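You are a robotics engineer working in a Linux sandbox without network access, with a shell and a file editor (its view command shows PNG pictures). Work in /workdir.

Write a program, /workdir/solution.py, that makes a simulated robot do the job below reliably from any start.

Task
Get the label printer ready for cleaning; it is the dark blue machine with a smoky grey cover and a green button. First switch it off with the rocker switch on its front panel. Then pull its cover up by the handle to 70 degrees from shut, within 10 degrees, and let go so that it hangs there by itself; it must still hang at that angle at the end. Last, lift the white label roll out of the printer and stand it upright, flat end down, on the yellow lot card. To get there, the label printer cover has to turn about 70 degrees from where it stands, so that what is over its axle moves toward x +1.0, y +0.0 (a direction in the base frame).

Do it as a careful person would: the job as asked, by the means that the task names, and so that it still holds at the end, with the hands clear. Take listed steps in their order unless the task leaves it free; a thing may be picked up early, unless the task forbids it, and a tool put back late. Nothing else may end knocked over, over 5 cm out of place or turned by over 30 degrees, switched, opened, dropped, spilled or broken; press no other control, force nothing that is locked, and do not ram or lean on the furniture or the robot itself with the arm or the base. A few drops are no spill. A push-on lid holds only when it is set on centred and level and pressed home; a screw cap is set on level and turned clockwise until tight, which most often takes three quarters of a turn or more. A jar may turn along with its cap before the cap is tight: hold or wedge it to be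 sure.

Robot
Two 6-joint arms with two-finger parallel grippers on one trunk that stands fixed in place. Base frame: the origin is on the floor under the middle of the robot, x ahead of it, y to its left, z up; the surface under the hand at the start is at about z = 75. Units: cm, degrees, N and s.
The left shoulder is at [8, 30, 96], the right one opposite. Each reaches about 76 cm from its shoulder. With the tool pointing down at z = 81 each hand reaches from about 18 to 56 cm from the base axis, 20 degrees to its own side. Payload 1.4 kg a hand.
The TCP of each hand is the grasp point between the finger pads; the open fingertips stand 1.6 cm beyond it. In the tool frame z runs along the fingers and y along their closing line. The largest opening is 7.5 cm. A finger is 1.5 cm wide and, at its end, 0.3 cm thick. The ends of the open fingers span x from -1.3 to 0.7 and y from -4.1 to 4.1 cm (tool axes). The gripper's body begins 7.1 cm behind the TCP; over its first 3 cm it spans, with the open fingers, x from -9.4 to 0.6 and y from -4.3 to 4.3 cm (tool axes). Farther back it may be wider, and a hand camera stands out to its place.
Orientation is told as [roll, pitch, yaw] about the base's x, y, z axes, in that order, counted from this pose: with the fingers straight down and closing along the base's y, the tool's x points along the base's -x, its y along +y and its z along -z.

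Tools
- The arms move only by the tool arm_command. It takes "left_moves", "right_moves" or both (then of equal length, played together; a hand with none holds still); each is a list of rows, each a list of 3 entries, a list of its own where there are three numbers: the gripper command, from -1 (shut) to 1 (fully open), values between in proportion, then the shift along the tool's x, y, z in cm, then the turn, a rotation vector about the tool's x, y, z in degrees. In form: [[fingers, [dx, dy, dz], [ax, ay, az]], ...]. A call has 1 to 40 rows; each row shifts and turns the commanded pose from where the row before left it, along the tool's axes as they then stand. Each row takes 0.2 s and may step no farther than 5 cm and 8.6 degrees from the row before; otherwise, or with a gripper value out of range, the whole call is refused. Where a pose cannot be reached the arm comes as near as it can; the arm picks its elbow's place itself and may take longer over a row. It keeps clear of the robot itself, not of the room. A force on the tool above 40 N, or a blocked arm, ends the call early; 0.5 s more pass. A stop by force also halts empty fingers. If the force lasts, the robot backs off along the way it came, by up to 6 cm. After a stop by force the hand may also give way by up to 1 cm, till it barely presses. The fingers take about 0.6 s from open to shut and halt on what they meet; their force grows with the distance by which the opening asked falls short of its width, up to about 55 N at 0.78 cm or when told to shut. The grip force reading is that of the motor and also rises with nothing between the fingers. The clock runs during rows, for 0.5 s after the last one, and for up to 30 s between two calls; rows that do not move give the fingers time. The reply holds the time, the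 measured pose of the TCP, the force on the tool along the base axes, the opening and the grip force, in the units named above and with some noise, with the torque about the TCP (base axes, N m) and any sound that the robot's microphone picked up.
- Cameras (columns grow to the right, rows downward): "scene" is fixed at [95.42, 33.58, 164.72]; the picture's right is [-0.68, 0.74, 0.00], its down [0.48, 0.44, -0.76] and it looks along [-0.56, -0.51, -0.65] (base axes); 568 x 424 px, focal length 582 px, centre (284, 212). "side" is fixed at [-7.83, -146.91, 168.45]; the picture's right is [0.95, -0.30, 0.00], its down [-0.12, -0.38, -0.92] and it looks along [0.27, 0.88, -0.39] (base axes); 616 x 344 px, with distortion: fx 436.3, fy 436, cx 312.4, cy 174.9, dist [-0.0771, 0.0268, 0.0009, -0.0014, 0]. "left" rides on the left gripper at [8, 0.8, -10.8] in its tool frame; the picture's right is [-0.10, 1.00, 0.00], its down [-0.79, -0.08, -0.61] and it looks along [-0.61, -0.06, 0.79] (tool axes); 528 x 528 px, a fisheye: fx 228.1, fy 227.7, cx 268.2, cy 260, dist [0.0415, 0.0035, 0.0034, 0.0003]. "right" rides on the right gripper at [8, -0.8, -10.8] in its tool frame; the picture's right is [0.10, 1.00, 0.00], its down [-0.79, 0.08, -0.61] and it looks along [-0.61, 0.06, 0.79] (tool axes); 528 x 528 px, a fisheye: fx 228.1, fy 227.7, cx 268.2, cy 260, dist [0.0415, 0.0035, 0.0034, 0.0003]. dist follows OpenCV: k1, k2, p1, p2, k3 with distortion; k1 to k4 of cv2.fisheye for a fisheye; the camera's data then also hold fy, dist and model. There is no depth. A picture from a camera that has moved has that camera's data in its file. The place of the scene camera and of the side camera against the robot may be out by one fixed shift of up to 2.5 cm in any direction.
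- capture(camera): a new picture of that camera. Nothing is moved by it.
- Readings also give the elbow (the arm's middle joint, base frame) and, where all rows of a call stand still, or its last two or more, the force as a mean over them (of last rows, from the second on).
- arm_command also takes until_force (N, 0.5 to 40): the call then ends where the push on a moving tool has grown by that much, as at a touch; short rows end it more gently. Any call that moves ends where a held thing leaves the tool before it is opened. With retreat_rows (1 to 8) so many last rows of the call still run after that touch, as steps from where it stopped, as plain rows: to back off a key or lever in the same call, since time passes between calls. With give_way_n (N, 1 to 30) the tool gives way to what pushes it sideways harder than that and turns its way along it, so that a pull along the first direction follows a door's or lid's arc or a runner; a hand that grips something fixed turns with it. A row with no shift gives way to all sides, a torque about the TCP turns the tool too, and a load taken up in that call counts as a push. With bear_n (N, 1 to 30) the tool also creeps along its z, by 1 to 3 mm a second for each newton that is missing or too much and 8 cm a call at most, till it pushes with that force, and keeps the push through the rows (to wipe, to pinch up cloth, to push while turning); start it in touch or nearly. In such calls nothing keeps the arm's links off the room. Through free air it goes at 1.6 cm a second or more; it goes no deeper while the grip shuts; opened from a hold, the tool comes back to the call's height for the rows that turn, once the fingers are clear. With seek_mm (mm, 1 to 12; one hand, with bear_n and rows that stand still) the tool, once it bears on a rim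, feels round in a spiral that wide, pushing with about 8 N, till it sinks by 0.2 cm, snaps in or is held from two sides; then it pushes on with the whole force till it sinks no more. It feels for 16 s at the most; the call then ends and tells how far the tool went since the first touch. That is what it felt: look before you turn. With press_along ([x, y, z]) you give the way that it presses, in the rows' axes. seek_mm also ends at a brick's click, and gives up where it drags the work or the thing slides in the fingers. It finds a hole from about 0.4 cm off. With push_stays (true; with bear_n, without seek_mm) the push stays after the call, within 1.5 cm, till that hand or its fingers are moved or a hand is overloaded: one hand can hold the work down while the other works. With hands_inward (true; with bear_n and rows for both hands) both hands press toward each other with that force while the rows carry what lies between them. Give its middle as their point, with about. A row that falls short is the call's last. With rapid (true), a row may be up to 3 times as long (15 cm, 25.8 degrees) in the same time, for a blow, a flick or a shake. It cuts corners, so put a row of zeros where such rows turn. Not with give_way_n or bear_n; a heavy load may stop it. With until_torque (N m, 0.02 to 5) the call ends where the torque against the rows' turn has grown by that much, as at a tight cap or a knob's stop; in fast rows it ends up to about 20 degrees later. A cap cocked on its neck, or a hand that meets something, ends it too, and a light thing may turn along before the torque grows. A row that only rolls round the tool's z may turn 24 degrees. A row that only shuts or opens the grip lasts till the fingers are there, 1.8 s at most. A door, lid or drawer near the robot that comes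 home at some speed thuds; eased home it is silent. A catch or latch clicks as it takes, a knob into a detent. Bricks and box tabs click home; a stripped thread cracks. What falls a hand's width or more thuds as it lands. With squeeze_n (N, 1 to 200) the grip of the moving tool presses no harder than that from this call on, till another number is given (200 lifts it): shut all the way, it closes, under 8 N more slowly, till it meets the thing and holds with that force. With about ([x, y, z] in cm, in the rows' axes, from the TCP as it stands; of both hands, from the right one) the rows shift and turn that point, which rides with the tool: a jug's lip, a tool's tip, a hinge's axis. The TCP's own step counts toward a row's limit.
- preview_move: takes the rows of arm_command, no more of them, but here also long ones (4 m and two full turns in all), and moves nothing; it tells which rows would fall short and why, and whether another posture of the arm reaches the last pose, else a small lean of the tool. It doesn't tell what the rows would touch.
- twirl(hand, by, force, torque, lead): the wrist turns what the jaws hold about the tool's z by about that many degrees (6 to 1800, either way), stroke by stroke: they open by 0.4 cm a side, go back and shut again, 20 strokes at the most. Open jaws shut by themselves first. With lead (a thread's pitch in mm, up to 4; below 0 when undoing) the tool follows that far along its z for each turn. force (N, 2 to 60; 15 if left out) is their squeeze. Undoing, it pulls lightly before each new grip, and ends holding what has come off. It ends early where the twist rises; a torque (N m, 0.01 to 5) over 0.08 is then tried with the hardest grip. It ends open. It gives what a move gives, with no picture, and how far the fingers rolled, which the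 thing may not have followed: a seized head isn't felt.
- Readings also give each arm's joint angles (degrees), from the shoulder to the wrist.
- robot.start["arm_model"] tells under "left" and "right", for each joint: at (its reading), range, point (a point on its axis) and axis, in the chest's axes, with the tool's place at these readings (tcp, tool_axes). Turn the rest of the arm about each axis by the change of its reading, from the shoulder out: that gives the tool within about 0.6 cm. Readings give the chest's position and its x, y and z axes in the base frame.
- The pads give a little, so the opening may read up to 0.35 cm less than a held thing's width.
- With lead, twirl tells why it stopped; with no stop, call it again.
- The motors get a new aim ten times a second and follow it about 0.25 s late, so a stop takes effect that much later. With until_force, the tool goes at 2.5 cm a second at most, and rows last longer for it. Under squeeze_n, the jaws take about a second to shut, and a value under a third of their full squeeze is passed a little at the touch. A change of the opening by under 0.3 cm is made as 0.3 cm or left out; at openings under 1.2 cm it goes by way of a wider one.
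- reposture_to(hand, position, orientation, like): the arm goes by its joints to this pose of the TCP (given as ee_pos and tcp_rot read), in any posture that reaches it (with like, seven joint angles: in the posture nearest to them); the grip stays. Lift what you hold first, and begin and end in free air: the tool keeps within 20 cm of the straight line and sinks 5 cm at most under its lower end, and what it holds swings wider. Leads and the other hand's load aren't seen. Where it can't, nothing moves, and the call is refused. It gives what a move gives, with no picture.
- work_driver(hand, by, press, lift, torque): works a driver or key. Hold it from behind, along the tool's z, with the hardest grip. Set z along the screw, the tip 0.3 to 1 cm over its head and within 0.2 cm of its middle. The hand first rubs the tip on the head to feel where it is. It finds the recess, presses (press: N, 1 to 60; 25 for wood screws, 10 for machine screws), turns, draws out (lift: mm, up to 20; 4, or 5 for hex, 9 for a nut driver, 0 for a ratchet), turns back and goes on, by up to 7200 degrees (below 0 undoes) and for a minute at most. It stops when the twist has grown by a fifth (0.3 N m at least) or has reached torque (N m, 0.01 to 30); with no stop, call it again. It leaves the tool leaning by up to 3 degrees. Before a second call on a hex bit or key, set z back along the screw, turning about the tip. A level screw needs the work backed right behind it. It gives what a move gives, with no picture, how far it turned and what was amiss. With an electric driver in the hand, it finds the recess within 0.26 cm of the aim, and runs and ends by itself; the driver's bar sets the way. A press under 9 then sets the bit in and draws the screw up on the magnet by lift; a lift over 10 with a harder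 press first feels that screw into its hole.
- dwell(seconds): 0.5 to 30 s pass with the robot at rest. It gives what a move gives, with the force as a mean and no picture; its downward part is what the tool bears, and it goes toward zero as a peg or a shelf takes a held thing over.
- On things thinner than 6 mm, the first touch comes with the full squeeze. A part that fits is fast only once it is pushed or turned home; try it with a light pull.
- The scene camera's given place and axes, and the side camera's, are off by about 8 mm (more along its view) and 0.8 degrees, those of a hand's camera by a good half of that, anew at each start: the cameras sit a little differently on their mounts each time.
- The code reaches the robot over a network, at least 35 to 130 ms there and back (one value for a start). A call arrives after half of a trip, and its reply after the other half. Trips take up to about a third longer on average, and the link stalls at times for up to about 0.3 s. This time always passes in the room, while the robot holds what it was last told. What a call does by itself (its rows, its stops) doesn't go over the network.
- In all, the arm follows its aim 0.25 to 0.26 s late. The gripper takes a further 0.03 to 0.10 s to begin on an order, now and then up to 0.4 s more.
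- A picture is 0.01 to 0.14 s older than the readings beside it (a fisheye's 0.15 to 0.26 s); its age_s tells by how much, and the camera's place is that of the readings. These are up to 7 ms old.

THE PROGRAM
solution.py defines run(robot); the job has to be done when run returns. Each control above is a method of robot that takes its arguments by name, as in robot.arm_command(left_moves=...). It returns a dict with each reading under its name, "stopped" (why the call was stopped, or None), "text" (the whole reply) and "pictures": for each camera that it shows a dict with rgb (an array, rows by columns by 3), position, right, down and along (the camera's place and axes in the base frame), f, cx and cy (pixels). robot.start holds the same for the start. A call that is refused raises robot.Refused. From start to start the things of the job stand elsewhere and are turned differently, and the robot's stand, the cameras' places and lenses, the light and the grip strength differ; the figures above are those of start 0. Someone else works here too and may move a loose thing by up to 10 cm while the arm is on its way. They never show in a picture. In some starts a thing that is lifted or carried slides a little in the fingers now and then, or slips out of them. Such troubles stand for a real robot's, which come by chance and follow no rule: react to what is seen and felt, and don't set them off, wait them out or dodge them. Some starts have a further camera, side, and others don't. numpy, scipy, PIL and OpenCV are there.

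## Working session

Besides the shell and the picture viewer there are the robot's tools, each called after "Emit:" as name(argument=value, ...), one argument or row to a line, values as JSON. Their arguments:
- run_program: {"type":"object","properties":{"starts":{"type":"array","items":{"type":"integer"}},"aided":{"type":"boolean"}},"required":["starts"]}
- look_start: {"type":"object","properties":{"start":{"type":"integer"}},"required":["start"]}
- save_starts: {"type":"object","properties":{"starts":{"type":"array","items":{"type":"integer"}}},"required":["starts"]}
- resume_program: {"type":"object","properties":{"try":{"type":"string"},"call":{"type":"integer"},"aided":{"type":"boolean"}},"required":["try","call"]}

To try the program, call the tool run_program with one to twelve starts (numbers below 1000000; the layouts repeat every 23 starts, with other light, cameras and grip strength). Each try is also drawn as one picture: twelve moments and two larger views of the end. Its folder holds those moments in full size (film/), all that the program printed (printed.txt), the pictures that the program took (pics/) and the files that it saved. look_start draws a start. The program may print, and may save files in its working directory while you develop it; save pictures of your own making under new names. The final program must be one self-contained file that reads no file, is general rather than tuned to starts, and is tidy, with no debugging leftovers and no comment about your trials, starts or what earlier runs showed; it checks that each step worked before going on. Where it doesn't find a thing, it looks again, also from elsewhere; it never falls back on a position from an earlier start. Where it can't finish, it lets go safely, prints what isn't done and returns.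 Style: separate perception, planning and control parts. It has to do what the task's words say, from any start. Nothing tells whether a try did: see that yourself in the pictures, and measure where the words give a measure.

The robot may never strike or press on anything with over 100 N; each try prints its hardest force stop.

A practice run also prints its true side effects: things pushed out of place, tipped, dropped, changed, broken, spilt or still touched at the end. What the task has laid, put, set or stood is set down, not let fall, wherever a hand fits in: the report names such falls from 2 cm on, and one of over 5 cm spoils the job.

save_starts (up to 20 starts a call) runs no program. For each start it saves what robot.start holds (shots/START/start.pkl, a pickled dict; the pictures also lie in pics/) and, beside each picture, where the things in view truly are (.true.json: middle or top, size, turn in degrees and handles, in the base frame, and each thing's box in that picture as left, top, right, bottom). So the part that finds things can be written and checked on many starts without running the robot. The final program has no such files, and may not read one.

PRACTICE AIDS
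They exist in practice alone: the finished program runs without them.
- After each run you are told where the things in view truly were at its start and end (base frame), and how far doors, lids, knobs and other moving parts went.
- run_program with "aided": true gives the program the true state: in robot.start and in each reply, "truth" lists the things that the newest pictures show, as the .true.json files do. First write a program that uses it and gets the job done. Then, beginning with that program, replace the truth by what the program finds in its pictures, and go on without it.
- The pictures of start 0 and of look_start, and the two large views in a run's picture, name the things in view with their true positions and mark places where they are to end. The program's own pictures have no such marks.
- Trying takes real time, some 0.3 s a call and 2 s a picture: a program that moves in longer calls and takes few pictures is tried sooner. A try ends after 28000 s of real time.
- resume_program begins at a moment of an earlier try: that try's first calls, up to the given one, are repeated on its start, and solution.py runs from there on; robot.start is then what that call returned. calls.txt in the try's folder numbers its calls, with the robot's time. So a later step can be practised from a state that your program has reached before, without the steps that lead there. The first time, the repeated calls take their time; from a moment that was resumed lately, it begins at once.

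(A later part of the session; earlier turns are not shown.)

Emit:
run_program(
  starts=[1046,1047,1048,1049,1050,1051,1052,1053,1054,1055,1056],
)

```text
start 1046: the program ran to its end; ended at 197 s after 148 calls; force stops 0; side effects: none; picture: runs/042_start1046/film.png
truly, at the start (base frame, cm): label printer power switch middle [43.2, -6.2, 82.8], turned to 50.0 degrees (shut 0.0, open 50.0); label printer cover middle [62.9, -15.0, 92.8], turned to -0.0 degrees (shut 0.0, open 100.0); lot card middle [24.0, -12.0, 75.0], turned -85.0 degrees; date coder heat switch middle [42.3, 29.0, 81.8], turned to -0.0 degrees (shut 0.0, open 50.0); label printer print button middle [44.0, -22.8, 82.9], slid to -0.0 (shut 0.0, open 0.5); check weigher power switch middle [44.2, -42.2, 82.8], turned to 50.0 degrees (shut 0.0, open 50.0); pre-inked stamp middle [30.0, -26.0, 78.9], turned -90.0 degrees; packing list middle [27.0, 15.0, 75.0], its own corners [[18.9, 5.0, 75.0], [33.6, 4.0, 75.0], [35.1, 25.0, 75.0], [20.4, 26.0, 75.0]], 100% lying open; sample pouch middle [27.0, 47.0, 75.2]; pouch sealer time dial middle [42.9, 57.0, 82.2], turned to 0.0 degrees (shut 0.0, open 120.0); check weigher pan middle [60.5, -53.0, 86.8], slid to -0.0 (shut -0.3, open 1.1); date coder arm middle [65.0, 19.0, 105.8], turned to -0.0 degrees (shut 0.0, open 34.0); check weigher tare button middle [45.0, -63.0, 82.9], slid to -0.0 (shut 0.0, open 0.5); pouch sealer power switch middle [43.2, 64.5, 82.8], turned to 50.0 degrees (shut 0.0, open 50.0); sample pouch middle [27.0, 63.0, 75.2]; pouch sealer arm middle [62.4, 60.0, 96.4], turned to -0.0 degrees (shut 0.0, open 32.0)
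truly, at the end (base frame, cm): label printer power switch middle [42.3, -6.2, 81.8], turned to -0.0 degrees (shut 0.0, open 50.0); label printer cover middle [70.6, -15.0, 101.8], turned to 69.7 degrees (shut 0.0, open 100.0); started label roll middle [24.1, -12.3, 77.8], turned 51.0 degrees; lot card middle [24.0, -12.0, 75.0], turned -85.0 degrees; date coder heat switch middle [42.3, 29.0, 81.8], turned to -0.0 degrees (shut 0.0, open 50.0); packing list middle [27.0, 15.0, 75.0], its own corners [[18.9, 5.0, 75.0], [33.6, 4.0, 75.0], [35.1, 25.0, 75.0], [20.4, 26.0, 75.0]], 100% lying open; sample pouch middle [27.0, 47.0, 75.2]; label printer print button middle [44.0, -22.8, 82.9], slid to -0.0 (shut 0.0, open 0.5); pouch sealer time dial middle [42.9, 57.0, 82.2], turned to 0.0 degrees (shut 0.0, open 120.0); pre-inked stamp middle [30.0, -26.0, 78.9], turned -90.0 degrees; date coder arm middle [65.0, 19.0, 105.8], turned to -0.0 degrees (shut 0.0, open 34.0); pouch sealer power switch middle [43.2, 64.5, 82.8], turned to 50.0 degrees (shut 0.0, open 50.0); check weigher power switch middle [44.2, -42.2, 82.8], turned to 50.0 degrees (shut 0.0, open 50.0); sample pouch middle [27.0, 63.0, 75.2]; pouch sealer arm middle [62.4, 60.0, 96.4], turned to -0.0 degrees (shut 0.0, open 32.0)
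truly, parts that move: label printer power switch turns from 0 (shut) to 50 (open) degrees: 50 at the start, -0 to 50 on the way, -0 at the end; label printer cover turns from 0 (shut) to 100 (open) degrees: -0 at the start, -0 to 69.7 on the way, 69.7 at the end; date coder heat switch turns from 0 (shut) to 50 (open) degrees: -0 at the start, -0 to -0 on the way, -0 at the end; label printer print button slides from 0 (shut) to 5 (open) mm: -0 at the start, -0 to -0 on the way, -0 at the end; check weigher power switch turns from 0 (shut) to 50 (open) degrees: 50 at the start, 50 to 50 on the way, 50 at the end; pouch sealer time dial turns from 0 (shut) to 120 (open) degrees: 0 at the start, 0 to 0 on the way, 0 at the end; check weigher pan slides from -3 (shut) to 11 (open) mm: -0 at the start, -0 to -0 on the way, -0 at the end; date coder arm turns from 0 (shut) to 34 (open) degrees: -0 at the start, -0 to -0 on the way, -0 at the end
The printer is off, its cover hangs at 72 degrees and the roll stands on the lot card.

start 1047: the program ran to its end; ended at 173 s after 138 calls; force stops 0; side effects: none; picture: runs/042_start1047/film.png
truly, at the start (base frame, cm): label printer power switch middle [48.2, -1.2, 82.8], turned to 50.0 degrees (shut 0.0, open 50.0); label printer cover middle [67.9, -10.0, 92.8], turned to -0.0 degrees (shut 0.0, open 100.0); lot card middle [29.0, -7.0, 75.0], turned -85.0 degrees; date coder heat switch middle [47.3, 34.0, 81.8], turned to -0.0 degrees (shut 0.0, open 50.0); pre-inked stamp middle [35.0, -21.0, 78.9], turned -90.0 degrees; label printer print button middle [49.0, -17.8, 82.9], slid to -0.0 (shut 0.0, open 0.5); packing list middle [32.0, 20.0, 75.0], its own corners [[23.9, 10.0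, 75.0], [38.6, 9.0, 75.0], [40.1, 30.0, 75.0], [25.4, 31.0, 75.0]], 100% lying open; sample pouch middle [32.0, 52.0, 75.2]; check weigher tare button middle [50.0, -58.0, 82.9], slid to -0.0 (shut 0.0, open 0.5); check weigher pan middle [65.5, -48.0, 86.8], slid to -0.0 (shut -0.3, open 1.1); pouch sealer time dial middle [47.9, 62.0, 82.2], turned to 0.0 degrees (shut 0.0, open 120.0); date coder arm middle [70.0, 24.0, 105.8], turned to -0.0 degrees (shut 0.0, open 34.0); pouch sealer power switch middle [48.2, 69.5, 82.8], turned to 50.0 degrees (shut 0.0, open 50.0); sample pouch middle [32.0, 68.0, 75.2]; code scanner power switch middle [49.2, -72.0, 82.8], turned to 50.0 degrees (shut 0.0, open 50.0)
truly, at the end (base frame, cm): label printer power switch middle [47.3, -1.2, 81.8], turned to -0.0 degrees (shut 0.0, open 50.0); label printer cover middle [75.5, -10.0, 101.7], turned to 68.9 degrees (shut 0.0, open 100.0); started label roll middle [28.9, -7.1, 77.8], turned 78.0 degrees; lot card middle [28.9, -7.0, 75.0], turned -85.0 degrees; date coder heat switch middle [47.3, 34.0, 81.8], turned to -0.0 degrees (shut 0.0, open 50.0); packing list middle [32.0, 20.0, 75.0], its own corners [[23.9, 10.0, 75.0], [38.6, 9.0, 75.0], [40.1, 30.0, 75.0], [25.4, 31.0, 75.0]], 100% lying open; label printer print button middle [49.0, -17.8, 82.9], slid to -0.0 (shut 0.0, open 0.5); sample pouch middle [32.0, 52.0, 75.2]; pre-inked stamp middle [35.0, -21.0, 78.9], turned -90.0 degrees; pouch sealer time dial middle [47.9, 62.0, 82.2], turned to 0.0 degrees (shut 0.0, open 120.0); date coder arm middle [70.0, 24.0, 105.8], turned to -0.0 degrees (shut 0.0, open 34.0); check weigher power switch middle [49.2, -37.2, 82.8], turned to 50.0 degrees (shut 0.0, open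 50.0); pouch sealer power switch middle [48.2, 69.5, 82.8], turned to 50.0 degrees (shut 0.0, open 50.0); sample pouch middle [32.0, 68.0, 75.2]
truly, parts that move: label printer power switch turns from 0 (shut) to 50 (open) degrees: 50 at the start, -0 to 50 on the way, -0 at the end; label printer cover turns from 0 (shut) to 100 (open) degrees: -0 at the start, -0 to 68.9 on the way, 68.9 at the end; date coder heat switch turns from 0 (shut) to 50 (open) degrees: -0 at the start, -0 to -0 on the way, -0 at the end; label printer print button slides from 0 (shut) to 5 (open) mm: -0 at the start, -0 to -0 on the way, -0 at the end; check weigher tare button slides from 0 (shut) to 5 (open) mm: -0 at the start, -0 to -0 on the way, -0 at the end; check weigher pan slides from -3 (shut) to 11 (open) mm: -0 at the start, -0 to -0 on the way, -0 at the end; pouch sealer time dial turns from 0 (shut) to 120 (open) degrees: 0 at the start, 0 to 0 on the way, 0 at the end; date coder arm turns from 0 (shut) to 34 (open) degrees: -0 at the start, -0 to -0 on the way, -0 at the end
The printer is off, its cover hangs at 71 degrees and the roll stands on the lot card.

start 1048: the program ran to its end; ended at 188 s after 137 calls; force stops 0; side effects: none; picture: runs/042_start1048/film.png
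truly, at the start (base frame, cm): label printer power switch middle [48.2, -1.2, 82.8], turned to 50.0 degrees (shut 0.0, open 50.0); label printer cover middle [67.9, -10.0, 92.8], turned to -0.0 degrees (shut 0.0, open 100.0); lot card middle [29.0, -7.0, 75.0], turned -85.0 degrees; date coder heat switch middle [47.3, 34.0, 81.8], turned to -0.0 degrees (shut 0.0, open 50.0); check weigher power switch middle [49.2, -37.2, 82.8], turned to 50.0 degrees (shut 0.0, open 50.0); pre-inked stamp middle [35.0, -21.0, 78.9], turned -90.0 degrees; label printer print button middle [49.0, -17.8, 82.9], slid to -0.0 (shut 0.0, open 0.5); packing list middle [32.0, 20.0, 75.0], its own corners [[23.9, 10.0, 75.0], [38.6, 9.0, 75.0], [40.1, 30.0, 75.0], [25.4, 31.0, 75.0]], 100% lying open; sample pouch middle [32.0, 52.0, 75.2]; check weigher tare button middle [50.0, -58.0, 82.9], slid to -0.0 (shut 0.0, open 0.5); check weigher pan middle [65.5, -48.0, 86.8], slid to -0.0 (shut -0.3, open 1.1); pouch sealer time dial middle [47.9, 62.0, 82.2], turned to 0.0 degrees (shut 0.0, open 120.0); date coder arm middle [70.0, 24.0, 105.8], turned to -0.0 degrees (shut 0.0, open 34.0); pouch sealer power switch middle [48.2, 69.5, 82.8], turned to 50.0 degrees (shut 0.0, open 50.0); sample pouch middle [32.0, 68.0, 75.2]; code scanner power switch middle [49.2, -72.0, 82.8], turned to 50.0 degrees (shut 0.0, open 50.0)
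truly, at the end (base frame, cm): label printer power switch middle [47.3, -1.2, 81.8], turned to -0.0 degrees (shut 0.0, open 50.0); label printer cover middle [75.4, -10.0, 101.7], turned to 68.5 degrees (shut 0.0, open 100.0); started label roll middle [29.4, -6.8, 77.8], turned -86.0 degrees; lot card middle [29.6, -6.5, 75.0], turned -85.0 degrees; date coder heat switch middle [47.3, 34.0, 81.8], turned to -0.0 degrees (shut 0.0, open 50.0); packing list middle [32.0, 20.0, 75.0], its own corners [[23.9, 10.0, 75.0], [38.6, 9.0, 75.0], [40.1, 30.0, 75.0], [25.4, 31.0, 75.0]], 100% lying open; label printer print button middle [49.0, -17.8, 82.9], slid to -0.0 (shut 0.0, open 0.5); sample pouch middle [32.0, 52.0, 75.2]; pre-inked stamp middle [35.0, -21.0, 78.9], turned -90.0 degrees; pouch sealer time dial middle [47.9, 62.0, 82.2], turned to 0.0 degrees (shut 0.0, open 120.0); date coder arm middle [70.0, 24.0, 105.8], turned to -0.0 degrees (shut 0.0, open 34.0); check weigher power switch middle [49.2, -37.2, 82.8], turned to 50.0 degrees (shut 0.0, open 50.0); pouch sealer power switch middle [48.2, 69.5, 82.8], turned to 50.0 degrees (shut 0.0, open 50.0); sample pouch middle [32.0, 68.0, 75.2]
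truly, parts that move: label printer power switch turns from 0 (shut) to 50 (open) degrees: 50 at the start, -0 to 50 on the way, -0 at the end; label printer cover turns from 0 (shut) to 100 (open) degrees: -0 at the start, -0 to 68.6 on the way, 68.5 at the end; date coder heat switch turns from 0 (shut) to 50 (open) degrees: -0 at the start, -0 to -0 on the way, -0 at the end; check weigher power switch turns from 0 (shut) to 50 (open) degrees: 50 at the start, 50 to 50 on the way, 50 at the end; label printer print button slides from 0 (shut) to 5 (open) mm: -0 at the start, -0 to -0 on the way, -0 at the end; check weigher tare button slides from 0 (shut) to 5 (open) mm: -0 at the start, -0 to -0 on the way, -0 at the end; check weigher pan slides from -3 (shut) to 11 (open) mm: -0 at the start, -0 to -0 on the way, -0 at the end; pouch sealer time dial turns from 0 (shut) to 120 (open) degrees: 0 at the start, 0 to 0 on the way, 0 at the end
The printer is off, its cover hangs at 70 degrees and the roll stands on the lot card.

start 1049: the program ran to its end; ended at 183 s after 137 calls; force stops 0; side effects: none; picture: runs/042_start1049/film.png
truly, at the start (base frame, cm): label printer power switch middle [48.2, -1.2, 82.8], turned to 50.0 degrees (shut 0.0, open 50.0); label printer cover middle [67.9, -10.0, 92.8], turned to -0.0 degrees (shut 0.0, open 100.0); lot card middle [29.0, -7.0, 75.0], turned -85.0 degrees; date coder heat switch middle [47.3, 34.0, 81.8], turned to -0.0 degrees (shut 0.0, open 50.0); check weigher power switch middle [49.2, -37.2, 82.8], turned to 50.0 degrees (shut 0.0, open 50.0); pre-inked stamp middle [35.0, -21.0, 78.9], turned -90.0 degrees; label printer print button middle [49.0, -17.8, 82.9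], slid to -0.0 (shut 0.0, open 0.5); packing list middle [32.0, 20.0, 75.0], its own corners [[23.9, 10.0, 75.0], [38.6, 9.0, 75.0], [40.1, 30.0, 75.0], [25.4, 31.0, 75.0]], 100% lying open; sample pouch middle [32.0, 52.0, 75.2]; check weigher tare button middle [50.0, -58.0, 82.9], slid to -0.0 (shut 0.0, open 0.5); check weigher pan middle [65.5, -48.0, 86.8], slid to -0.0 (shut -0.3, open 1.1); pouch sealer time dial middle [47.9, 62.0, 82.2], turned to 0.0 degrees (shut 0.0, open 120.0); date coder arm middle [70.0, 24.0, 105.8], turned to -0.0 degrees (shut 0.0, open 34.0); pouch sealer power switch middle [48.2, 69.5, 82.8], turned to 50.0 degrees (shut 0.0, open 50.0); sample pouch middle [32.0, 68.0, 75.2]; code scanner power switch middle [49.2, -72.0, 82.8], turned to 50.0 degrees (shut 0.0, open 50.0)
truly, at the end (base frame, cm): label printer power switch middle [47.3, -1.2, 81.8], turned to -0.0 degrees (shut 0.0, open 50.0); label printer cover middle [75.7, -10.0, 101.8], turned to 70.3 degrees (shut 0.0, open 100.0); started label roll middle [29.2, -6.7, 77.8], turned 171.0 degrees; lot card middle [29.3, -6.7, 75.0], turned -85.0 degrees; date coder heat switch middle [47.3, 34.0, 81.8], turned to -0.0 degrees (shut 0.0, open 50.0); packing list middle [32.0, 20.0, 75.0], its own corners [[23.9, 10.0, 75.0], [38.6, 9.0, 75.0], [40.1, 30.0, 75.0], [25.4, 31.0, 75.0]], 100% lying open; label printer print button middle [49.0, -17.8, 82.9], slid to -0.0 (shut 0.0, open 0.5); sample pouch middle [32.0, 52.0, 75.2]; pre-inked stamp middle [35.0, -21.0, 78.9], turned -90.0 degrees; pouch sealer time dial middle [47.9, 62.0, 82.2], turned to 0.0 degrees (shut 0.0, open 120.0); date coder arm middle [70.0, 24.0, 105.8], turned to -0.0 degrees (shut 0.0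, open 34.0); check weigher power switch middle [49.2, -37.2, 82.8], turned to 50.0 degrees (shut 0.0, open 50.0); pouch sealer power switch middle [48.2, 69.5, 82.8], turned to 50.0 degrees (shut 0.0, open 50.0); sample pouch middle [32.0, 68.0, 75.2]
truly, parts that move: label printer power switch turns from 0 (shut) to 50 (open) degrees: 50 at the start, -0 to 50 on the way, -0 at the end; label printer cover turns from 0 (shut) to 100 (open) degrees: -0 at the start, -0 to 70.4 on the way, 70.3 at the end; date coder heat switch turns from 0 (shut) to 50 (open) degrees: -0 at the start, -0 to -0 on the way, -0 at the end; check weigher power switch turns from 0 (shut) to 50 (open) degrees: 50 at the start, 50 to 50 on the way, 50 at the end; label printer print button slides from 0 (shut) to 5 (open) mm: -0 at the start, -0 to -0 on the way, -0 at the end; check weigher tare button slides from 0 (shut) to 5 (open) mm: -0 at the start, -0 to -0 on the way, -0 at the end; check weigher pan slides from -3 (shut) to 11 (open) mm: -0 at the start, -0 to -0 on the way, -0 at the end; pouch sealer time dial turns from 0 (shut) to 120 (open) degrees: 0 at the start, 0 to 0 on the way, 0 at the end
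The printer is off, its cover hangs at 70 degrees and the roll stands on the lot card.

start 1050: the program ran to its end; ended at 148 s after 113 calls; force stops 0; side effects: none; picture: runs/042_start1050/film.png
truly, at the start (base frame, cm): label printer power switch middle [48.2, -1.2, 82.8], turned to 50.0 degrees (shut 0.0, open 50.0); label printer cover middle [67.9, -10.0, 92.8], turned to -0.0 degrees (shut 0.0, open 100.0); lot card middle [29.0, -7.0, 75.0], turned -85.0 degrees; date coder heat switch middle [47.3, 34.0, 81.8], turned to -0.0 degrees (shut 0.0, open 50.0); check weigher power switch middle [49.2, -37.2, 82.8], turned to 50.0 degrees (shut 0.0, open 50.0); pre-inked stamp middle [35.0, -21.0, 78.9], turned -90.0 degrees; label printer print button middle [49.0, -17.8, 82.9], slid to -0.0 (shut 0.0, open 0.5); packing list middle [32.0, 20.0, 75.0], its own corners [[23.9, 10.0, 75.0], [38.6, 9.0, 75.0], [40.1, 30.0, 75.0], [25.4, 31.0, 75.0]], 100% lying open; sample pouch middle [32.0, 52.0, 75.2]; check weigher tare button middle [50.0, -58.0, 82.9], slid to -0.0 (shut 0.0, open 0.5); check weigher pan middle [65.5, -48.0, 86.8], slid to -0.0 (shut -0.3, open 1.1); pouch sealer time dial middle [47.9, 62.0, 82.2], turned to 0.0 degrees (shut 0.0, open 120.0); date coder arm middle [70.0, 24.0, 105.8], turned to -0.0 degrees (shut 0.0, open 34.0); pouch sealer power switch middle [48.2, 69.5, 82.8], turned to 50.0 degrees (shut 0.0, open 50.0); sample pouch middle [32.0, 68.0, 75.2]; code scanner power switch middle [49.2, -72.0, 82.8], turned to 50.0 degrees (shut 0.0, open 50.0)
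truly, at the end (base frame, cm): label printer power switch middle [47.3, -1.2, 81.8], turned to -0.0 degrees (shut 0.0, open 50.0); label printer cover middle [75.6, -10.0, 101.8], turned to 69.4 degrees (shut 0.0, open 100.0); lot card middle [29.0, -7.0, 75.0], turned -85.0 degrees; date coder heat switch middle [47.3, 34.0, 81.8], turned to -0.0 degrees (shut 0.0, open 50.0); packing list middle [32.0, 20.0, 75.0], its own corners [[23.9, 10.0, 75.0], [38.6, 9.0, 75.0], [40.1, 30.0, 75.0], [25.4, 31.0, 75.0]], 100% lying open; label printer print button middle [49.0, -17.8, 82.9], slid to -0.0 (shut 0.0, open 0.5); sample pouch middle [32.0, 52.0, 75.2]; pre-inked stamp middle [35.0, -21.0, 78.9], turned -90.0 degrees; pouch sealer time dial middle [47.9, 62.0, 82.2], turned to 0.0 degrees (shut 0.0, open 120.0); date coder arm middle [70.0, 24.0, 105.8], turned to -0.0 degrees (shut 0.0, open 34.0); check weigher power switch middle [49.2, -37.2, 82.8], turned to 50.0 degrees (shut 0.0, open 50.0); pouch sealer power switch middle [48.2, 69.5, 82.8], turned to 50.0 degrees (shut 0.0, open 50.0); sample pouch middle [32.0, 68.0, 75.2]; pouch sealer arm middle [67.4, 65.0, 96.4], turned to -0.0 degrees (shut 0.0, open 32.0)
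truly, parts that move: label printer power switch turns from 0 (shut) to 50 (open) degrees: 50 at the start, -0 to 50 on the way, -0 at the end; label printer cover turns from 0 (shut) to 100 (open) degrees: -0 at the start, -0 to 69.5 on the way, 69.4 at the end; date coder heat switch turns from 0 (shut) to 50 (open) degrees: -0 at the start, -0 to -0 on the way, -0 at the end; check weigher power switch turns from 0 (shut) to 50 (open) degrees: 50 at the start, 50 to 50 on the way, 50 at the end; label printer print button slides from 0 (shut) to 5 (open) mm: -0 at the start, -0 to -0 on the way, -0 at the end; check weigher tare button slides from 0 (shut) to 5 (open) mm: -0 at the start, -0 to -0 on the way, -0 at the end; check weigher pan slides from -3 (shut) to 11 (open) mm: -0 at the start, -0 to -0 on the way, -0 at the end; pouch sealer time dial turns from 0 (shut) to 120 (open) degrees: 0 at the start, 0 to 0 on the way, 0 at the end
The printer is off, its cover hangs at 70 degrees and the roll stands on the lot card.

start 1051: the program ran to its end; ended at 180 s after 138 calls; force stops 0; side effects: none; picture: runs/042_start1051/film.png
truly, at the start (base frame, cm): label printer power switch middle [48.2, -1.2, 82.8], turned to 50.0 degrees (shut 0.0, open 50.0); label printer cover middle [67.9, -10.0, 92.8], turned to -0.0 degrees (shut 0.0, open 100.0); lot card middle [29.0, -7.0, 75.0], turned -85.0 degrees; date coder heat switch middle [47.3, 34.0, 81.8], turned to -0.0 degrees (shut 0.0, open 50.0); check weigher power switch middle [49.2, -37.2, 82.8], turned to 50.0 degrees (shut 0.0, open 50.0); pre-inked stamp middle [35.0, -21.0, 78.9], turned -90.0 degrees; label printer print button middle [49.0, -17.8, 82.9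], slid to -0.0 (shut 0.0, open 0.5); packing list middle [32.0, 20.0, 75.0], its own corners [[23.9, 10.0, 75.0], [38.6, 9.0, 75.0], [40.1, 30.0, 75.0], [25.4, 31.0, 75.0]], 100% lying open; sample pouch middle [32.0, 52.0, 75.2]; check weigher tare button middle [50.0, -58.0, 82.9], slid to -0.0 (shut 0.0, open 0.5); check weigher pan middle [65.5, -48.0, 86.8], slid to -0.0 (shut -0.3, open 1.1); pouch sealer time dial middle [47.9, 62.0, 82.2], turned to 0.0 degrees (shut 0.0, open 120.0); date coder arm middle [70.0, 24.0, 105.8], turned to -0.0 degrees (shut 0.0, open 34.0); pouch sealer power switch middle [48.2, 69.5, 82.8], turned to 50.0 degrees (shut 0.0, open 50.0); sample pouch middle [32.0, 68.0, 75.2]; code scanner power switch middle [49.2, -72.0, 82.8], turned to 50.0 degrees (shut 0.0, open 50.0)
truly, at the end (base frame, cm): label printer power switch middle [47.3, -1.2, 81.8], turned to -0.0 degrees (shut 0.0, open 50.0); label printer cover middle [75.7, -10.0, 101.8], turned to 69.9 degrees (shut 0.0, open 100.0); started label roll middle [28.6, -6.9, 77.8], turned -114.0 degrees; lot card middle [28.8, -7.1, 75.0], turned -88.0 degrees; date coder heat switch middle [47.3, 34.0, 81.8], turned to -0.0 degrees (shut 0.0, open 50.0); packing list middle [32.0, 20.0, 75.0], its own corners [[23.9, 10.0, 75.0], [38.6, 9.0, 75.0], [40.1, 30.0, 75.0], [25.4, 31.0, 75.0]], 100% lying open; label printer print button middle [49.0, -17.8, 82.9], slid to -0.0 (shut 0.0, open 0.5); sample pouch middle [32.0, 52.0, 75.2]; pre-inked stamp middle [35.0, -21.0, 78.9], turned -90.0 degrees; pouch sealer time dial middle [47.9, 62.0, 82.2], turned to 0.0 degrees (shut 0.0, open 120.0); date coder arm middle [70.0, 24.0, 105.8], turned to -0.0 degrees (shut 0.0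, open 34.0); check weigher power switch middle [49.2, -37.2, 82.8], turned to 50.0 degrees (shut 0.0, open 50.0); pouch sealer power switch middle [48.2, 69.5, 82.8], turned to 50.0 degrees (shut 0.0, open 50.0); sample pouch middle [32.0, 68.0, 75.2]
truly, parts that move: label printer power switch turns from 0 (shut) to 50 (open) degrees: 50 at the start, -0 to 50 on the way, -0 at the end; label printer cover turns from 0 (shut) to 100 (open) degrees: -0 at the start, -0 to 69.9 on the way, 69.9 at the end; date coder heat switch turns from 0 (shut) to 50 (open) degrees: -0 at the start, -0 to -0 on the way, -0 at the end; check weigher power switch turns from 0 (shut) to 50 (open) degrees: 50 at the start, 50 to 50 on the way, 50 at the end; label printer print button slides from 0 (shut) to 5 (open) mm: -0 at the start, -0 to -0 on the way, -0 at the end; check weigher tare button slides from 0 (shut) to 5 (open) mm: -0 at the start, -0 to -0 on the way, -0 at the end; check weigher pan slides from -3 (shut) to 11 (open) mm: -0 at the start, -0 to -0 on the way, -0 at the end; pouch sealer time dial turns from 0 (shut) to 120 (open) degrees: 0 at the start, 0 to 0 on the way, 0 at the end
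The printer is off, its cover hangs at 70 degrees and the roll stands on the lot card.

start 1052: the program ran to its end; ended at 204 s after 154 calls; force stops 0; side effects: none; picture: runs/042_start1052/film.png
truly, at the start (base frame, cm): label printer power switch middle [48.2, -1.2, 82.8], turned to 50.0 degrees (shut 0.0, open 50.0); label printer cover middle [67.9, -10.0, 92.8], turned to -0.0 degrees (shut 0.0, open 100.0); lot card middle [29.0, -7.0, 75.0], turned -85.0 degrees; date coder heat switch middle [47.3, 34.0, 81.8], turned to -0.0 degrees (shut 0.0, open 50.0); check weigher power switch middle [49.2, -37.2, 82.8], turned to 50.0 degrees (shut 0.0, open 50.0); pre-inked stamp middle [35.0, -21.0, 78.9], turned -90.0 degrees; label printer print button middle [49.0, -17.8, 82.9], slid to -0.0 (shut 0.0, open 0.5); packing list middle [32.0, 20.0, 75.0], its own corners [[23.9, 10.0, 75.0], [38.6, 9.0, 75.0], [40.1, 30.0, 75.0], [25.4, 31.0, 75.0]], 100% lying open; sample pouch middle [32.0, 52.0, 75.2]; check weigher tare button middle [50.0, -58.0, 82.9], slid to -0.0 (shut 0.0, open 0.5); check weigher pan middle [65.5, -48.0, 86.8], slid to -0.0 (shut -0.3, open 1.1); pouch sealer time dial middle [47.9, 62.0, 82.2], turned to 0.0 degrees (shut 0.0, open 120.0); date coder arm middle [70.0, 24.0, 105.8], turned to -0.0 degrees (shut 0.0, open 34.0); pouch sealer power switch middle [48.2, 69.5, 82.8], turned to 50.0 degrees (shut 0.0, open 50.0); sample pouch middle [32.0, 68.0, 75.2]; code scanner power switch middle [49.2, -72.0, 82.8], turned to 50.0 degrees (shut 0.0, open 50.0)
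truly, at the end (base frame, cm): label printer power switch middle [47.3, -1.2, 81.8], turned to -0.0 degrees (shut 0.0, open 50.0); label printer cover middle [75.5, -10.0, 101.7], turned to 69.0 degrees (shut 0.0, open 100.0); started label roll middle [29.0, -7.1, 77.8], turned -76.0 degrees; lot card middle [29.2, -6.8, 75.0], turned -85.0 degrees; date coder heat switch middle [47.3, 34.0, 81.8], turned to -0.0 degrees (shut 0.0, open 50.0); packing list middle [32.0, 20.0, 75.0], its own corners [[23.9, 10.0, 75.0], [38.6, 9.0, 75.0], [40.1, 30.0, 75.0], [25.4, 31.0, 75.0]], 100% lying open; label printer print button middle [49.0, -17.8, 82.9], slid to -0.0 (shut 0.0, open 0.5); sample pouch middle [32.0, 52.0, 75.2]; pre-inked stamp middle [35.0, -21.0, 78.9], turned -90.0 degrees; pouch sealer time dial middle [47.9, 62.0, 82.2], turned to 0.0 degrees (shut 0.0, open 120.0); date coder arm middle [70.0, 24.0, 105.8], turned to -0.0 degrees (shut 0.0, open 34.0); check weigher power switch middle [49.2, -37.2, 82.8], turned to 50.0 degrees (shut 0.0, open 50.0); pouch sealer power switch middle [48.2, 69.5, 82.8], turned to 50.0 degrees (shut 0.0, open 50.0); sample pouch middle [32.0, 68.0, 75.2]
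truly, parts that move: label printer power switch turns from 0 (shut) to 50 (open) degrees: 50 at the start, -0 to 50 on the way, -0 at the end; label printer cover turns from 0 (shut) to 100 (open) degrees: -0 at the start, -0 to 69 on the way, 69 at the end; date coder heat switch turns from 0 (shut) to 50 (open) degrees: -0 at the start, -0 to -0 on the way, -0 at the end; check weigher power switch turns from 0 (shut) to 50 (open) degrees: 50 at the start, 50 to 50 on the way, 50 at the end; label printer print button slides from 0 (shut) to 5 (open) mm: -0 at the start, -0 to -0 on the way, -0 at the end; check weigher tare button slides from 0 (shut) to 5 (open) mm: -0 at the start, -0 to -0 on the way, -0 at the end; check weigher pan slides from -3 (shut) to 11 (open) mm: -0 at the start, -0 to -0 on the way, -0 at the end; pouch sealer time dial turns from 0 (shut) to 120 (open) degrees: 0 at the start, 0 to 0 on the way, 0 at the end
The printer is off, its cover hangs at 71 degrees and the roll stands on the lot card.

start 1053: the program ran to its end; ended at 140 s after 124 calls; force stops 1, the hardest at 40 N; side effects: none; picture: runs/042_start1053/film.png
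truly, at the start (base frame, cm): label printer power switch middle [43.2, -11.2, 82.8], turned to 50.0 degrees (shut 0.0, open 50.0); label printer cover middle [62.9, -20.0, 92.8], turned to -0.0 degrees (shut 0.0, open 100.0); lot card middle [24.0, -17.0, 75.0], turned -85.0 degrees; label printer print button middle [44.0, -27.8, 82.9], slid to -0.0 (shut 0.0, open 0.5); date coder heat switch middle [42.3, 24.0, 81.8], turned to -0.0 degrees (shut 0.0, open 50.0); pre-inked stamp middle [30.0, -31.0, 78.9], turned -90.0 degrees; check weigher power switch middle [44.2, -47.2, 82.8], turned to 50.0 degrees (shut 0.0, open 50.0); sample pouch middle [27.0, 42.0, 75.2]; pouch sealer time dial middle [42.9, 52.0, 82.2], turned to 0.0 degrees (shut 0.0, open 120.0); packing list middle [27.0, 10.0, 75.0], its own corners [[18.9, 0.0, 75.0], [33.6, -1.0, 75.0], [35.1, 20.0, 75.0], [20.4, 21.0, 75.0]], 100% lying open; pouch sealer power switch middle [43.2, 59.5, 82.8], turned to 50.0 degrees (shut 0.0, open 50.0); sample pouch middle [27.0, 58.0, 75.2]; date coder arm middle [65.0, 14.0, 105.8], turned to -0.0 degrees (shut 0.0, open 34.0); check weigher pan middle [60.5, -58.0, 86.8], slid to -0.0 (shut -0.3, open 1.1); pouch sealer arm middle [62.4, 55.0, 96.4], turned to -0.0 degrees (shut 0.0, open 32.0); check weigher tare button middle [45.0, -68.0, 82.9], slid to -0.0 (shut 0.0, open 0.5)
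truly, at the end (base frame, cm): label printer power switch middle [42.3, -11.2, 81.8], turned to -0.0 degrees (shut 0.0, open 50.0); label printer cover middle [70.2, -20.0, 101.7], turned to 67.5 degrees (shut 0.0, open 100.0); started label roll middle [23.9, -17.1, 77.8], turned 97.0 degrees; lot card middle [24.0, -17.0, 75.0], turned -85.0 degrees; date coder heat switch middle [42.3, 24.0, 81.8], turned to -0.0 degrees (shut 0.0, open 50.0); sample pouch middle [27.0, 42.0, 75.2]; pouch sealer time dial middle [42.9, 52.0, 82.2], turned to 0.0 degrees (shut 0.0, open 120.0); label printer print button middle [44.0, -27.8, 82.9], slid to -0.0 (shut 0.0, open 0.5); packing list middle [27.0, 10.0, 75.0], its own corners [[18.9, 0.0, 75.0], [33.6, -1.0, 75.0], [35.1, 20.0, 75.0], [20.4, 21.0, 75.0]], 100% lying open; pouch sealer power switch middle [43.2, 59.5, 82.8], turned to 50.0 degrees (shut 0.0, open 50.0); pre-inked stamp middle [30.0, -31.0, 78.9], turned -90.0 degrees; sample pouch middle [27.0, 58.0, 75.2]; date coder arm middle [65.0, 14.0, 105.8], turned to -0.0 degrees (shut 0.0, open 34.0); pouch sealer arm middle [62.4, 55.0, 96.4], turned to -0.0 degrees (shut 0.0, open 32.0); check weigher power switch middle [44.2, -47.2, 82.8], turned to 50.0 degrees (shut 0.0, open 50.0)
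truly, parts that move: label printer power switch turns from 0 (shut) to 50 (open) degrees: 50 at the start, -0 to 50 on the way, -0 at the end; label printer cover turns from 0 (shut) to 100 (open) degrees: -0 at the start, -0 to 68.5 on the way, 67.5 at the end; label printer print button slides from 0 (shut) to 5 (open) mm: -0 at the start, -0 to -0 on the way, -0 at the end; date coder heat switch turns from 0 (shut) to 50 (open) degrees: -0 at the start, -0 to -0 on the way, -0 at the end; check weigher power switch turns from 0 (shut) to 50 (open) degrees: 50 at the start, 50 to 50 on the way, 50 at the end; pouch sealer time dial turns from 0 (shut) to 120 (open) degrees: 0 at the start, 0 to 0 on the way, 0 at the end; pouch sealer power switch turns from 0 (shut) to 50 (open) degrees: 50 at the start, 50 to 50 on the way, 50 at the end; date coder arm turns from 0 (shut) to 34 (open) degrees: -0 at the start, -0 to -0 on the way, -0 at the end
The printer is off, its cover hangs at 69 degrees and the roll stands on the lot card.

start 1054: the program ran to its end; ended at 180 s after 131 calls; force stops 0; side effects: none; picture: runs/042_start1054/film.png
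truly, at the start (base frame, cm): label printer power switch middle [48.2, -1.2, 82.8], turned to 50.0 degrees (shut 0.0, open 50.0); label printer cover middle [67.9, -10.0, 92.8], turned to -0.0 degrees (shut 0.0, open 100.0); lot card middle [29.0, -7.0, 75.0], turned -85.0 degrees; date coder heat switch middle [47.3, 34.0, 81.8], turned to -0.0 degrees (shut 0.0, open 50.0); check weigher power switch middle [49.2, -37.2, 82.8], turned to 50.0 degrees (shut 0.0, open 50.0); pre-inked stamp middle [35.0, -21.0, 78.9], turned -90.0 degrees; label printer print button middle [49.0, -17.8, 82.9], slid to -0.0 (shut 0.0, open 0.5); packing list middle [32.0, 20.0, 75.0], its own corners [[23.9, 10.0, 75.0], [38.6, 9.0, 75.0], [40.1, 30.0, 75.0], [25.4, 31.0, 75.0]], 100% lying open; sample pouch middle [32.0, 52.0, 75.2]; check weigher tare button middle [50.0, -58.0, 82.9], slid to -0.0 (shut 0.0, open 0.5); check weigher pan middle [65.5, -48.0, 86.8], slid to -0.0 (shut -0.3, open 1.1); pouch sealer time dial middle [47.9, 62.0, 82.2], turned to 0.0 degrees (shut 0.0, open 120.0); date coder arm middle [70.0, 24.0, 105.8], turned to -0.0 degrees (shut 0.0, open 34.0); pouch sealer power switch middle [48.2, 69.5, 82.8], turned to 50.0 degrees (shut 0.0, open 50.0); sample pouch middle [32.0, 68.0, 75.2]; code scanner power switch middle [49.2, -72.0, 82.8], turned to 50.0 degrees (shut 0.0, open 50.0)
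truly, at the end (base frame, cm): label printer power switch middle [47.3, -1.2, 81.8], turned to -0.0 degrees (shut 0.0, open 50.0); label printer cover middle [75.7, -10.0, 101.8], turned to 70.3 degrees (shut 0.0, open 100.0); started label roll middle [29.0, -6.7, 77.8], turned 73.0 degrees; lot card middle [29.4, -6.7, 75.0], turned -85.0 degrees; date coder heat switch middle [47.3, 34.0, 81.8], turned to -0.0 degrees (shut 0.0, open 50.0); packing list middle [32.0, 20.0, 75.0], its own corners [[23.9, 10.0, 75.0], [38.6, 9.0, 75.0], [40.1, 30.0, 75.0], [25.4, 31.0, 75.0]], 100% lying open; label printer print button middle [49.0, -17.8, 82.9], slid to -0.0 (shut 0.0, open 0.5); sample pouch middle [32.0, 52.0, 75.2]; pre-inked stamp middle [35.0, -21.0, 78.9], turned -90.0 degrees; pouch sealer time dial middle [47.9, 62.0, 82.2], turned to 0.0 degrees (shut 0.0, open 120.0); date coder arm middle [70.0, 24.0, 105.8], turned to -0.0 degrees (shut 0.0, open 34.0); check weigher power switch middle [49.2, -37.2, 82.8], turned to 50.0 degrees (shut 0.0, open 50.0); pouch sealer power switch middle [48.2, 69.5, 82.8], turned to 50.0 degrees (shut 0.0, open 50.0); sample pouch middle [32.0, 68.0, 75.2]
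truly, parts that move: label printer power switch turns from 0 (shut) to 50 (open) degrees: 50 at the start, -0 to 50 on the way, -0 at the end; label printer cover turns from 0 (shut) to 100 (open) degrees: -0 at the start, -0 to 70.3 on the way, 70.3 at the end; date coder heat switch turns from 0 (shut) to 50 (open) degrees: -0 at the start, -0 to -0 on the way, -0 at the end; check weigher power switch turns from 0 (shut) to 50 (open) degrees: 50 at the start, 50 to 50 on the way, 50 at the end; label printer print button slides from 0 (shut) to 5 (open) mm: -0 at the start, -0 to -0 on the way, -0 at the end; check weigher tare button slides from 0 (shut) to 5 (open) mm: -0 at the start, -0 to -0 on the way, -0 at the end; check weigher pan slides from -3 (shut) to 11 (open) mm: -0 at the start, -0 to -0 on the way, -0 at the end; pouch sealer time dial turns from 0 (shut) to 120 (open) degrees: 0 at the start, 0 to 0 on the way, 0 at the end
The printer is off, its cover hangs at 71 degrees and the roll stands on the lot card.

start 1055: the program ran to its end; ended at 145 s after 112 calls; force stops 0; side effects: none; picture: runs/042_start1055/film.png
truly, at the start (base frame, cm): label printer power switch middle [48.2, -1.2, 82.8], turned to 50.0 degrees (shut 0.0, open 50.0); label printer cover middle [67.9, -10.0, 92.8], turned to -0.0 degrees (shut 0.0, open 100.0); lot card middle [29.0, -7.0, 75.0], turned -85.0 degrees; date coder heat switch middle [47.3, 34.0, 81.8], turned to -0.0 degrees (shut 0.0, open 50.0); pre-inked stamp middle [35.0, -21.0, 78.9], turned -90.0 degrees; label printer print button middle [49.0, -17.8, 82.9], slid to -0.0 (shut 0.0, open 0.5); packing list middle [32.0, 20.0, 75.0], its own corners [[23.9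, 10.0, 75.0], [38.6, 9.0, 75.0], [40.1, 30.0, 75.0], [25.4, 31.0, 75.0]], 100% lying open; sample pouch middle [32.0, 52.0, 75.2]; check weigher tare button middle [50.0, -58.0, 82.9], slid to -0.0 (shut 0.0, open 0.5); check weigher pan middle [65.5, -48.0, 86.8], slid to -0.0 (shut -0.3, open 1.1); pouch sealer time dial middle [47.9, 62.0, 82.2], turned to 0.0 degrees (shut 0.0, open 120.0); date coder arm middle [70.0, 24.0, 105.8], turned to -0.0 degrees (shut 0.0, open 34.0); pouch sealer power switch middle [48.2, 69.5, 82.8], turned to 50.0 degrees (shut 0.0, open 50.0); sample pouch middle [32.0, 68.0, 75.2]; code scanner power switch middle [49.2, -72.0, 82.8], turned to 50.0 degrees (shut 0.0, open 50.0)
truly, at the end (base frame, cm): label printer power switch middle [47.3, -1.2, 81.8], turned to -0.0 degrees (shut 0.0, open 50.0); label printer cover middle [75.4, -10.0, 101.7], turned to 68.5 degrees (shut 0.0, open 100.0); started label roll middle [29.0, -6.7, 77.8], turned -47.0 degrees; lot card middle [28.9, -7.1, 75.0], turned -87.0 degrees; date coder heat switch middle [47.3, 34.0, 81.8], turned to -0.0 degrees (shut 0.0, open 50.0); packing list middle [32.0, 20.0, 75.0], its own corners [[23.9, 10.0, 75.0], [38.6, 9.0, 75.0], [40.1, 30.0, 75.0], [25.4, 31.0, 75.0]], 100% lying open; label printer print button middle [49.0, -17.8, 82.9], slid to -0.0 (shut 0.0, open 0.5); sample pouch middle [32.0, 52.0, 75.2]; pre-inked stamp middle [35.0, -21.0, 78.9], turned -90.0 degrees; pouch sealer time dial middle [47.9, 62.0, 82.2], turned to 0.0 degrees (shut 0.0, open 120.0); date coder arm middle [70.0, 24.0, 105.8], turned to -0.0 degrees (shut 0.0, open 34.0); check weigher power switch middle [49.2, -37.2, 82.8], turned to 50.0 degrees (shut 0.0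, open 50.0); pouch sealer power switch middle [48.2, 69.5, 82.8], turned to 50.0 degrees (shut 0.0, open 50.0); sample pouch middle [32.0, 68.0, 75.2]
truly, parts that move: label printer power switch turns from 0 (shut) to 50 (open) degrees: 50 at the start, -0 to 50 on the way, -0 at the end; label printer cover turns from 0 (shut) to 100 (open) degrees: -0 at the start, -0 to 68.6 on the way, 68.5 at the end; date coder heat switch turns from 0 (shut) to 50 (open) degrees: -0 at the start, -0 to -0 on the way, -0 at the end; label printer print button slides from 0 (shut) to 5 (open) mm: -0 at the start, -0 to -0 on the way, -0 at the end; check weigher tare button slides from 0 (shut) to 5 (open) mm: -0 at the start, -0 to -0 on the way, -0 at the end; check weigher pan slides from -3 (shut) to 11 (open) mm: -0 at the start, -0 to -0 on the way, -0 at the end; pouch sealer time dial turns from 0 (shut) to 120 (open) degrees: 0 at the start, 0 to 0 on the way, 0 at the end; date coder arm turns from 0 (shut) to 34 (open) degrees: -0 at the start, -0 to -0 on the way, -0 at the end
The printer is off, its cover hangs at 70 degrees and the roll stands on the lot card.

start 1056: the program ran to its end; ended at 174 s after 132 calls; force stops 1, the hardest at 40 N; side effects: none; picture: runs/042_start1056/film.png
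truly, at the start (base frame, cm): label printer power switch middle [48.2, -1.2, 82.8], turned to 50.0 degrees (shut 0.0, open 50.0); label printer cover middle [67.9, -10.0, 92.8], turned to -0.0 degrees (shut 0.0, open 100.0); lot card middle [29.0, -7.0, 75.0], turned -85.0 degrees; date coder heat switch middle [47.3, 34.0, 81.8], turned to -0.0 degrees (shut 0.0, open 50.0); check weigher power switch middle [49.2, -37.2, 82.8], turned to 50.0 degrees (shut 0.0, open 50.0); pre-inked stamp middle [35.0, -21.0, 78.9], turned -90.0 degrees; label printer print button middle [49.0, -17.8, 82.9], slid to -0.0 (shut 0.0, open 0.5); packing list middle [32.0, 20.0, 75.0], its own corners [[23.9, 10.0, 75.0], [38.6, 9.0, 75.0], [40.1, 30.0, 75.0], [25.4, 31.0, 75.0]], 100% lying open; sample pouch middle [32.0, 52.0, 75.2]; check weigher tare button middle [50.0, -58.0, 82.9], slid to -0.0 (shut 0.0, open 0.5); check weigher pan middle [65.5, -48.0, 86.8], slid to -0.0 (shut -0.3, open 1.1); pouch sealer time dial middle [47.9, 62.0, 82.2], turned to 0.0 degrees (shut 0.0, open 120.0); date coder arm middle [70.0, 24.0, 105.8], turned to -0.0 degrees (shut 0.0, open 34.0); pouch sealer power switch middle [48.2, 69.5, 82.8], turned to 50.0 degrees (shut 0.0, open 50.0); sample pouch middle [32.0, 68.0, 75.2]; code scanner power switch middle [49.2, -72.0, 82.8], turned to 50.0 degrees (shut 0.0, open 50.0)
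truly, at the end (base frame, cm): label printer power switch middle [47.3, -1.2, 81.8], turned to -0.0 degrees (shut 0.0, open 50.0); label printer cover middle [75.6, -10.0, 101.7], turned to 69.3 degrees (shut 0.0, open 100.0); started label roll middle [28.9, -6.9, 77.8], turned -156.0 degrees; lot card middle [29.0, -7.1, 75.0], turned -85.0 degrees; date coder heat switch middle [47.3, 34.0, 81.8], turned to -0.0 degrees (shut 0.0, open 50.0); packing list middle [32.0, 20.0, 75.0], its own corners [[23.9, 10.0, 75.0], [38.6, 9.0, 75.0], [40.1, 30.0, 75.0], [25.4, 31.0, 75.0]], 100% lying open; label printer print button middle [49.0, -17.8, 82.9], slid to -0.0 (shut 0.0, open 0.5); sample pouch middle [32.0, 52.0, 75.2]; pre-inked stamp middle [35.0, -21.0, 78.9], turned -90.0 degrees; pouch sealer time dial middle [47.9, 62.0, 82.2], turned to 0.0 degrees (shut 0.0, open 120.0); date coder arm middle [70.0, 24.0, 105.8], turned to -0.0 degrees (shut 0.0, open 34.0); check weigher power switch middle [49.2, -37.2, 82.8], turned to 50.0 degrees (shut 0.0, open 50.0); pouch sealer power switch middle [48.2, 69.5, 82.8], turned to 50.0 degrees (shut 0.0, open 50.0); sample pouch middle [32.0, 68.0, 75.2]
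truly, parts that move: label printer power switch turns from 0 (shut) to 50 (open) degrees: 50 at the start, -0 to 50 on the way, -0 at the end; label printer cover turns from 0 (shut) to 100 (open) degrees: -0 at the start, -0 to 71.5 on the way, 69.3 at the end; date coder heat switch turns from 0 (shut) to 50 (open) degrees: -0 at the start, -0 to -0 on the way, -0 at the end; check weigher power switch turns from 0 (shut) to 50 (open) degrees: 50 at the start, 50 to 50 on the way, 50 at the end; label printer print button slides from 0 (shut) to 5 (open) mm: -0 at the start, -0 to -0 on the way, -0 at the end; check weigher tare button slides from 0 (shut) to 5 (open) mm: -0 at the start, -0 to -0 on the way, -0 at the end; check weigher pan slides from -3 (shut) to 11 (open) mm: -0 at the start, -0 to -0 on the way, -0 at the end; pouch sealer time dial turns from 0 (shut) to 120 (open) degrees: 0 at the start, 0 to 0 on the way, 0 at the end
The printer is off, its cover hangs at 70 degrees and the roll stands on the lot card.
```

View /workdir/runs/042_start1050/film.png

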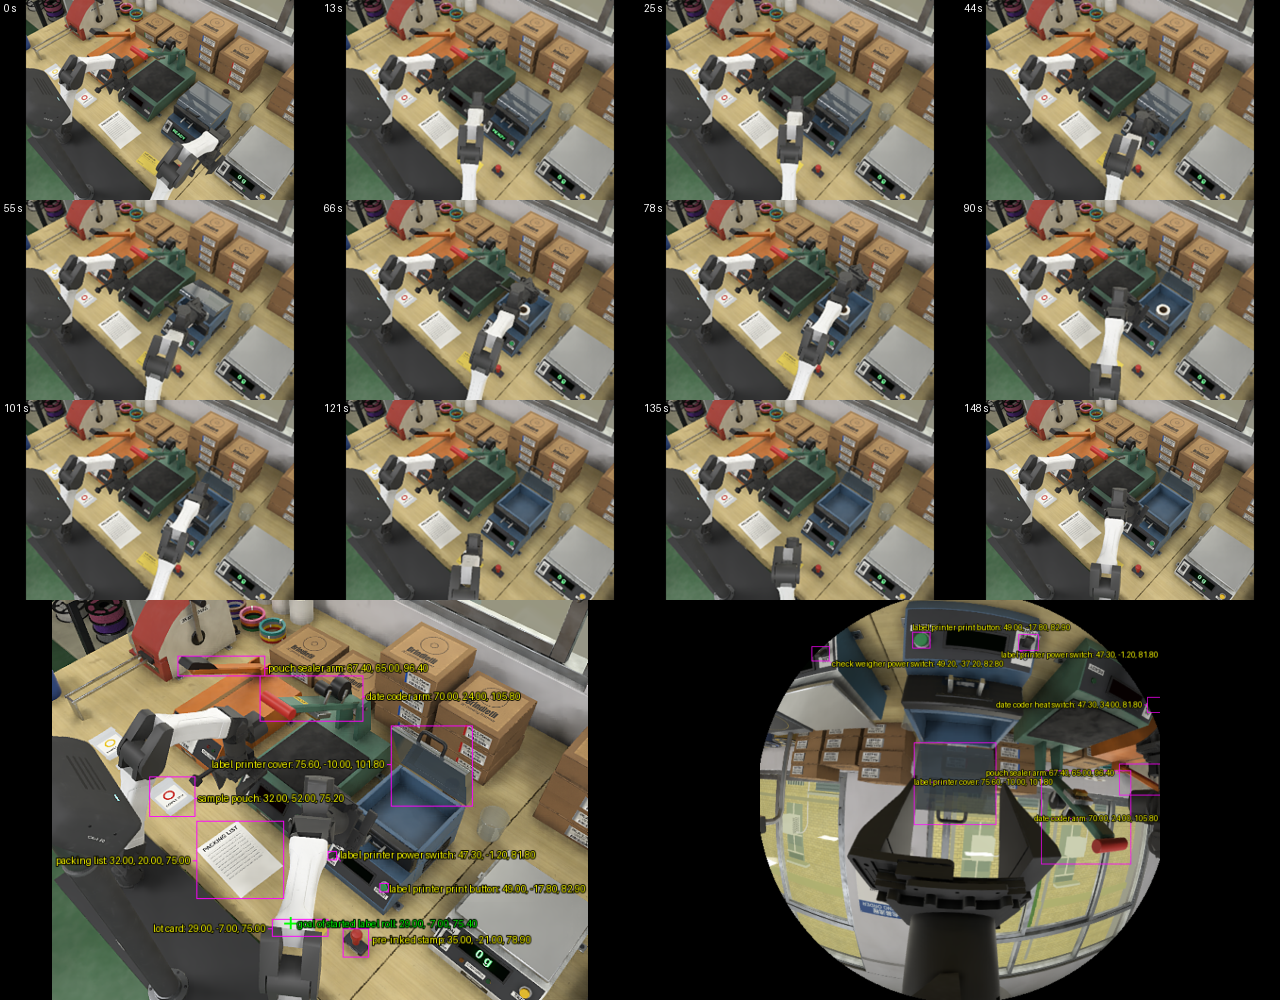

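```bash
cd /workdir && for r in runs/041_*/ runs/042_*/; do echo "$(basename $r) pics $(grep -c capture $r/calls.txt): $(grep capture $r/calls.txt | awk '{printf "%d ",$2}')"; done; ls runs/042_start1050/pics | tail -8; md5sum solution.py keep/v2.py runs/042_start1056/solution.py
```

```text
041_start1034 pics 16: 3 7 10 12 27 32 34 91 94 96 100 122 125 152 173 176 
041_start1035 pics 16: 3 8 10 12 27 32 34 86 89 92 96 103 105 127 152 155 
041_start1036 pics 18: 3 8 10 12 25 30 32 75 76 135 138 140 144 168 171 193 213 215 
041_start1037 pics 14: 3 7 10 12 25 31 32 85 88 91 93 119 139 142 
041_start1038 pics 16: 3 7 10 11 24 30 31 84 86 89 93 118 121 144 163 165 
041_start1039 pics 14: 3 8 10 12 26 32 33 88 91 94 96 120 141 144 
041_start1040 pics 16: 3 7 10 12 24 30 31 87 90 92 97 121 123 147 168 171 
041_start1041 pics 14: 3 7 10 12 30 36 37 91 94 97 99 127 151 153 
041_start1042 pics 16: 3 8 10 12 30 35 37 94 97 100 105 132 135 159 179 182 
041_start1043 pics 16: 3 8 11 12 25 31 32 88 91 94 98 126 129 155 175 178 
041_start1044 pics 16: 3 8 10 12 31 37 39 96 99 101 107 140 142 165 186 189 
041_start1045 pics 16: 3 8 11 13 31 37 38 95 98 100 105 131 134 159 184 187 
042_start1046 pics 16: 3 8 11 13 31 37 38 95 98 100 105 138 140 171 193 196 
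042_start1047 pics 16: 3 7 10 11 25 31 32 86 89 92 96 125 127 150 169 172 
042_start1048 pics 16: 3 8 10 12 28 33 35 91 94 96 101 131 133 161 184 187 
042_start1049 pics 16: 3 7 10 12 31 37 38 93 96 98 103 128 131 158 179 182 
042_start1050 pics 14: 3 8 10 12 26 32 33 90 92 95 98 120 145 148 
042_start1051 pics 16: 3 7 10 12 29 34 35 91 93 96 101 128 131 155 176 179 
042_start1052 pics 18: 3 7 10 12 27 33 34 89 92 94 99 126 129 148 151 178 200 203 
042_start1053 pics 14: 3 7 10 11 27 32 34 84 86 89 91 114 136 139 
042_start1054 pics 16: 3 8 11 13 25 31 33 90 93 95 100 129 132 154 176 179 
042_start1055 pics 14: 3 8 10 12 29 34 36 92 94 97 99 123 141 144 
042_start1056 pics 16: 3 8 10 12 28 34 35 89 92 94 99 125 128 152 170 173 
093_right.json
093_right.png
111_right.json
111_right.png
134_right.json
134_right.png
136_right.json
136_right.png
b23b8ccea48662510e0dd306983cf43a  solution.py
b23b8ccea48662510e0dd306983cf43a  keep/v2.py
b23b8ccea48662510e0dd306983cf43a  runs/042_start1056/solution.py
```

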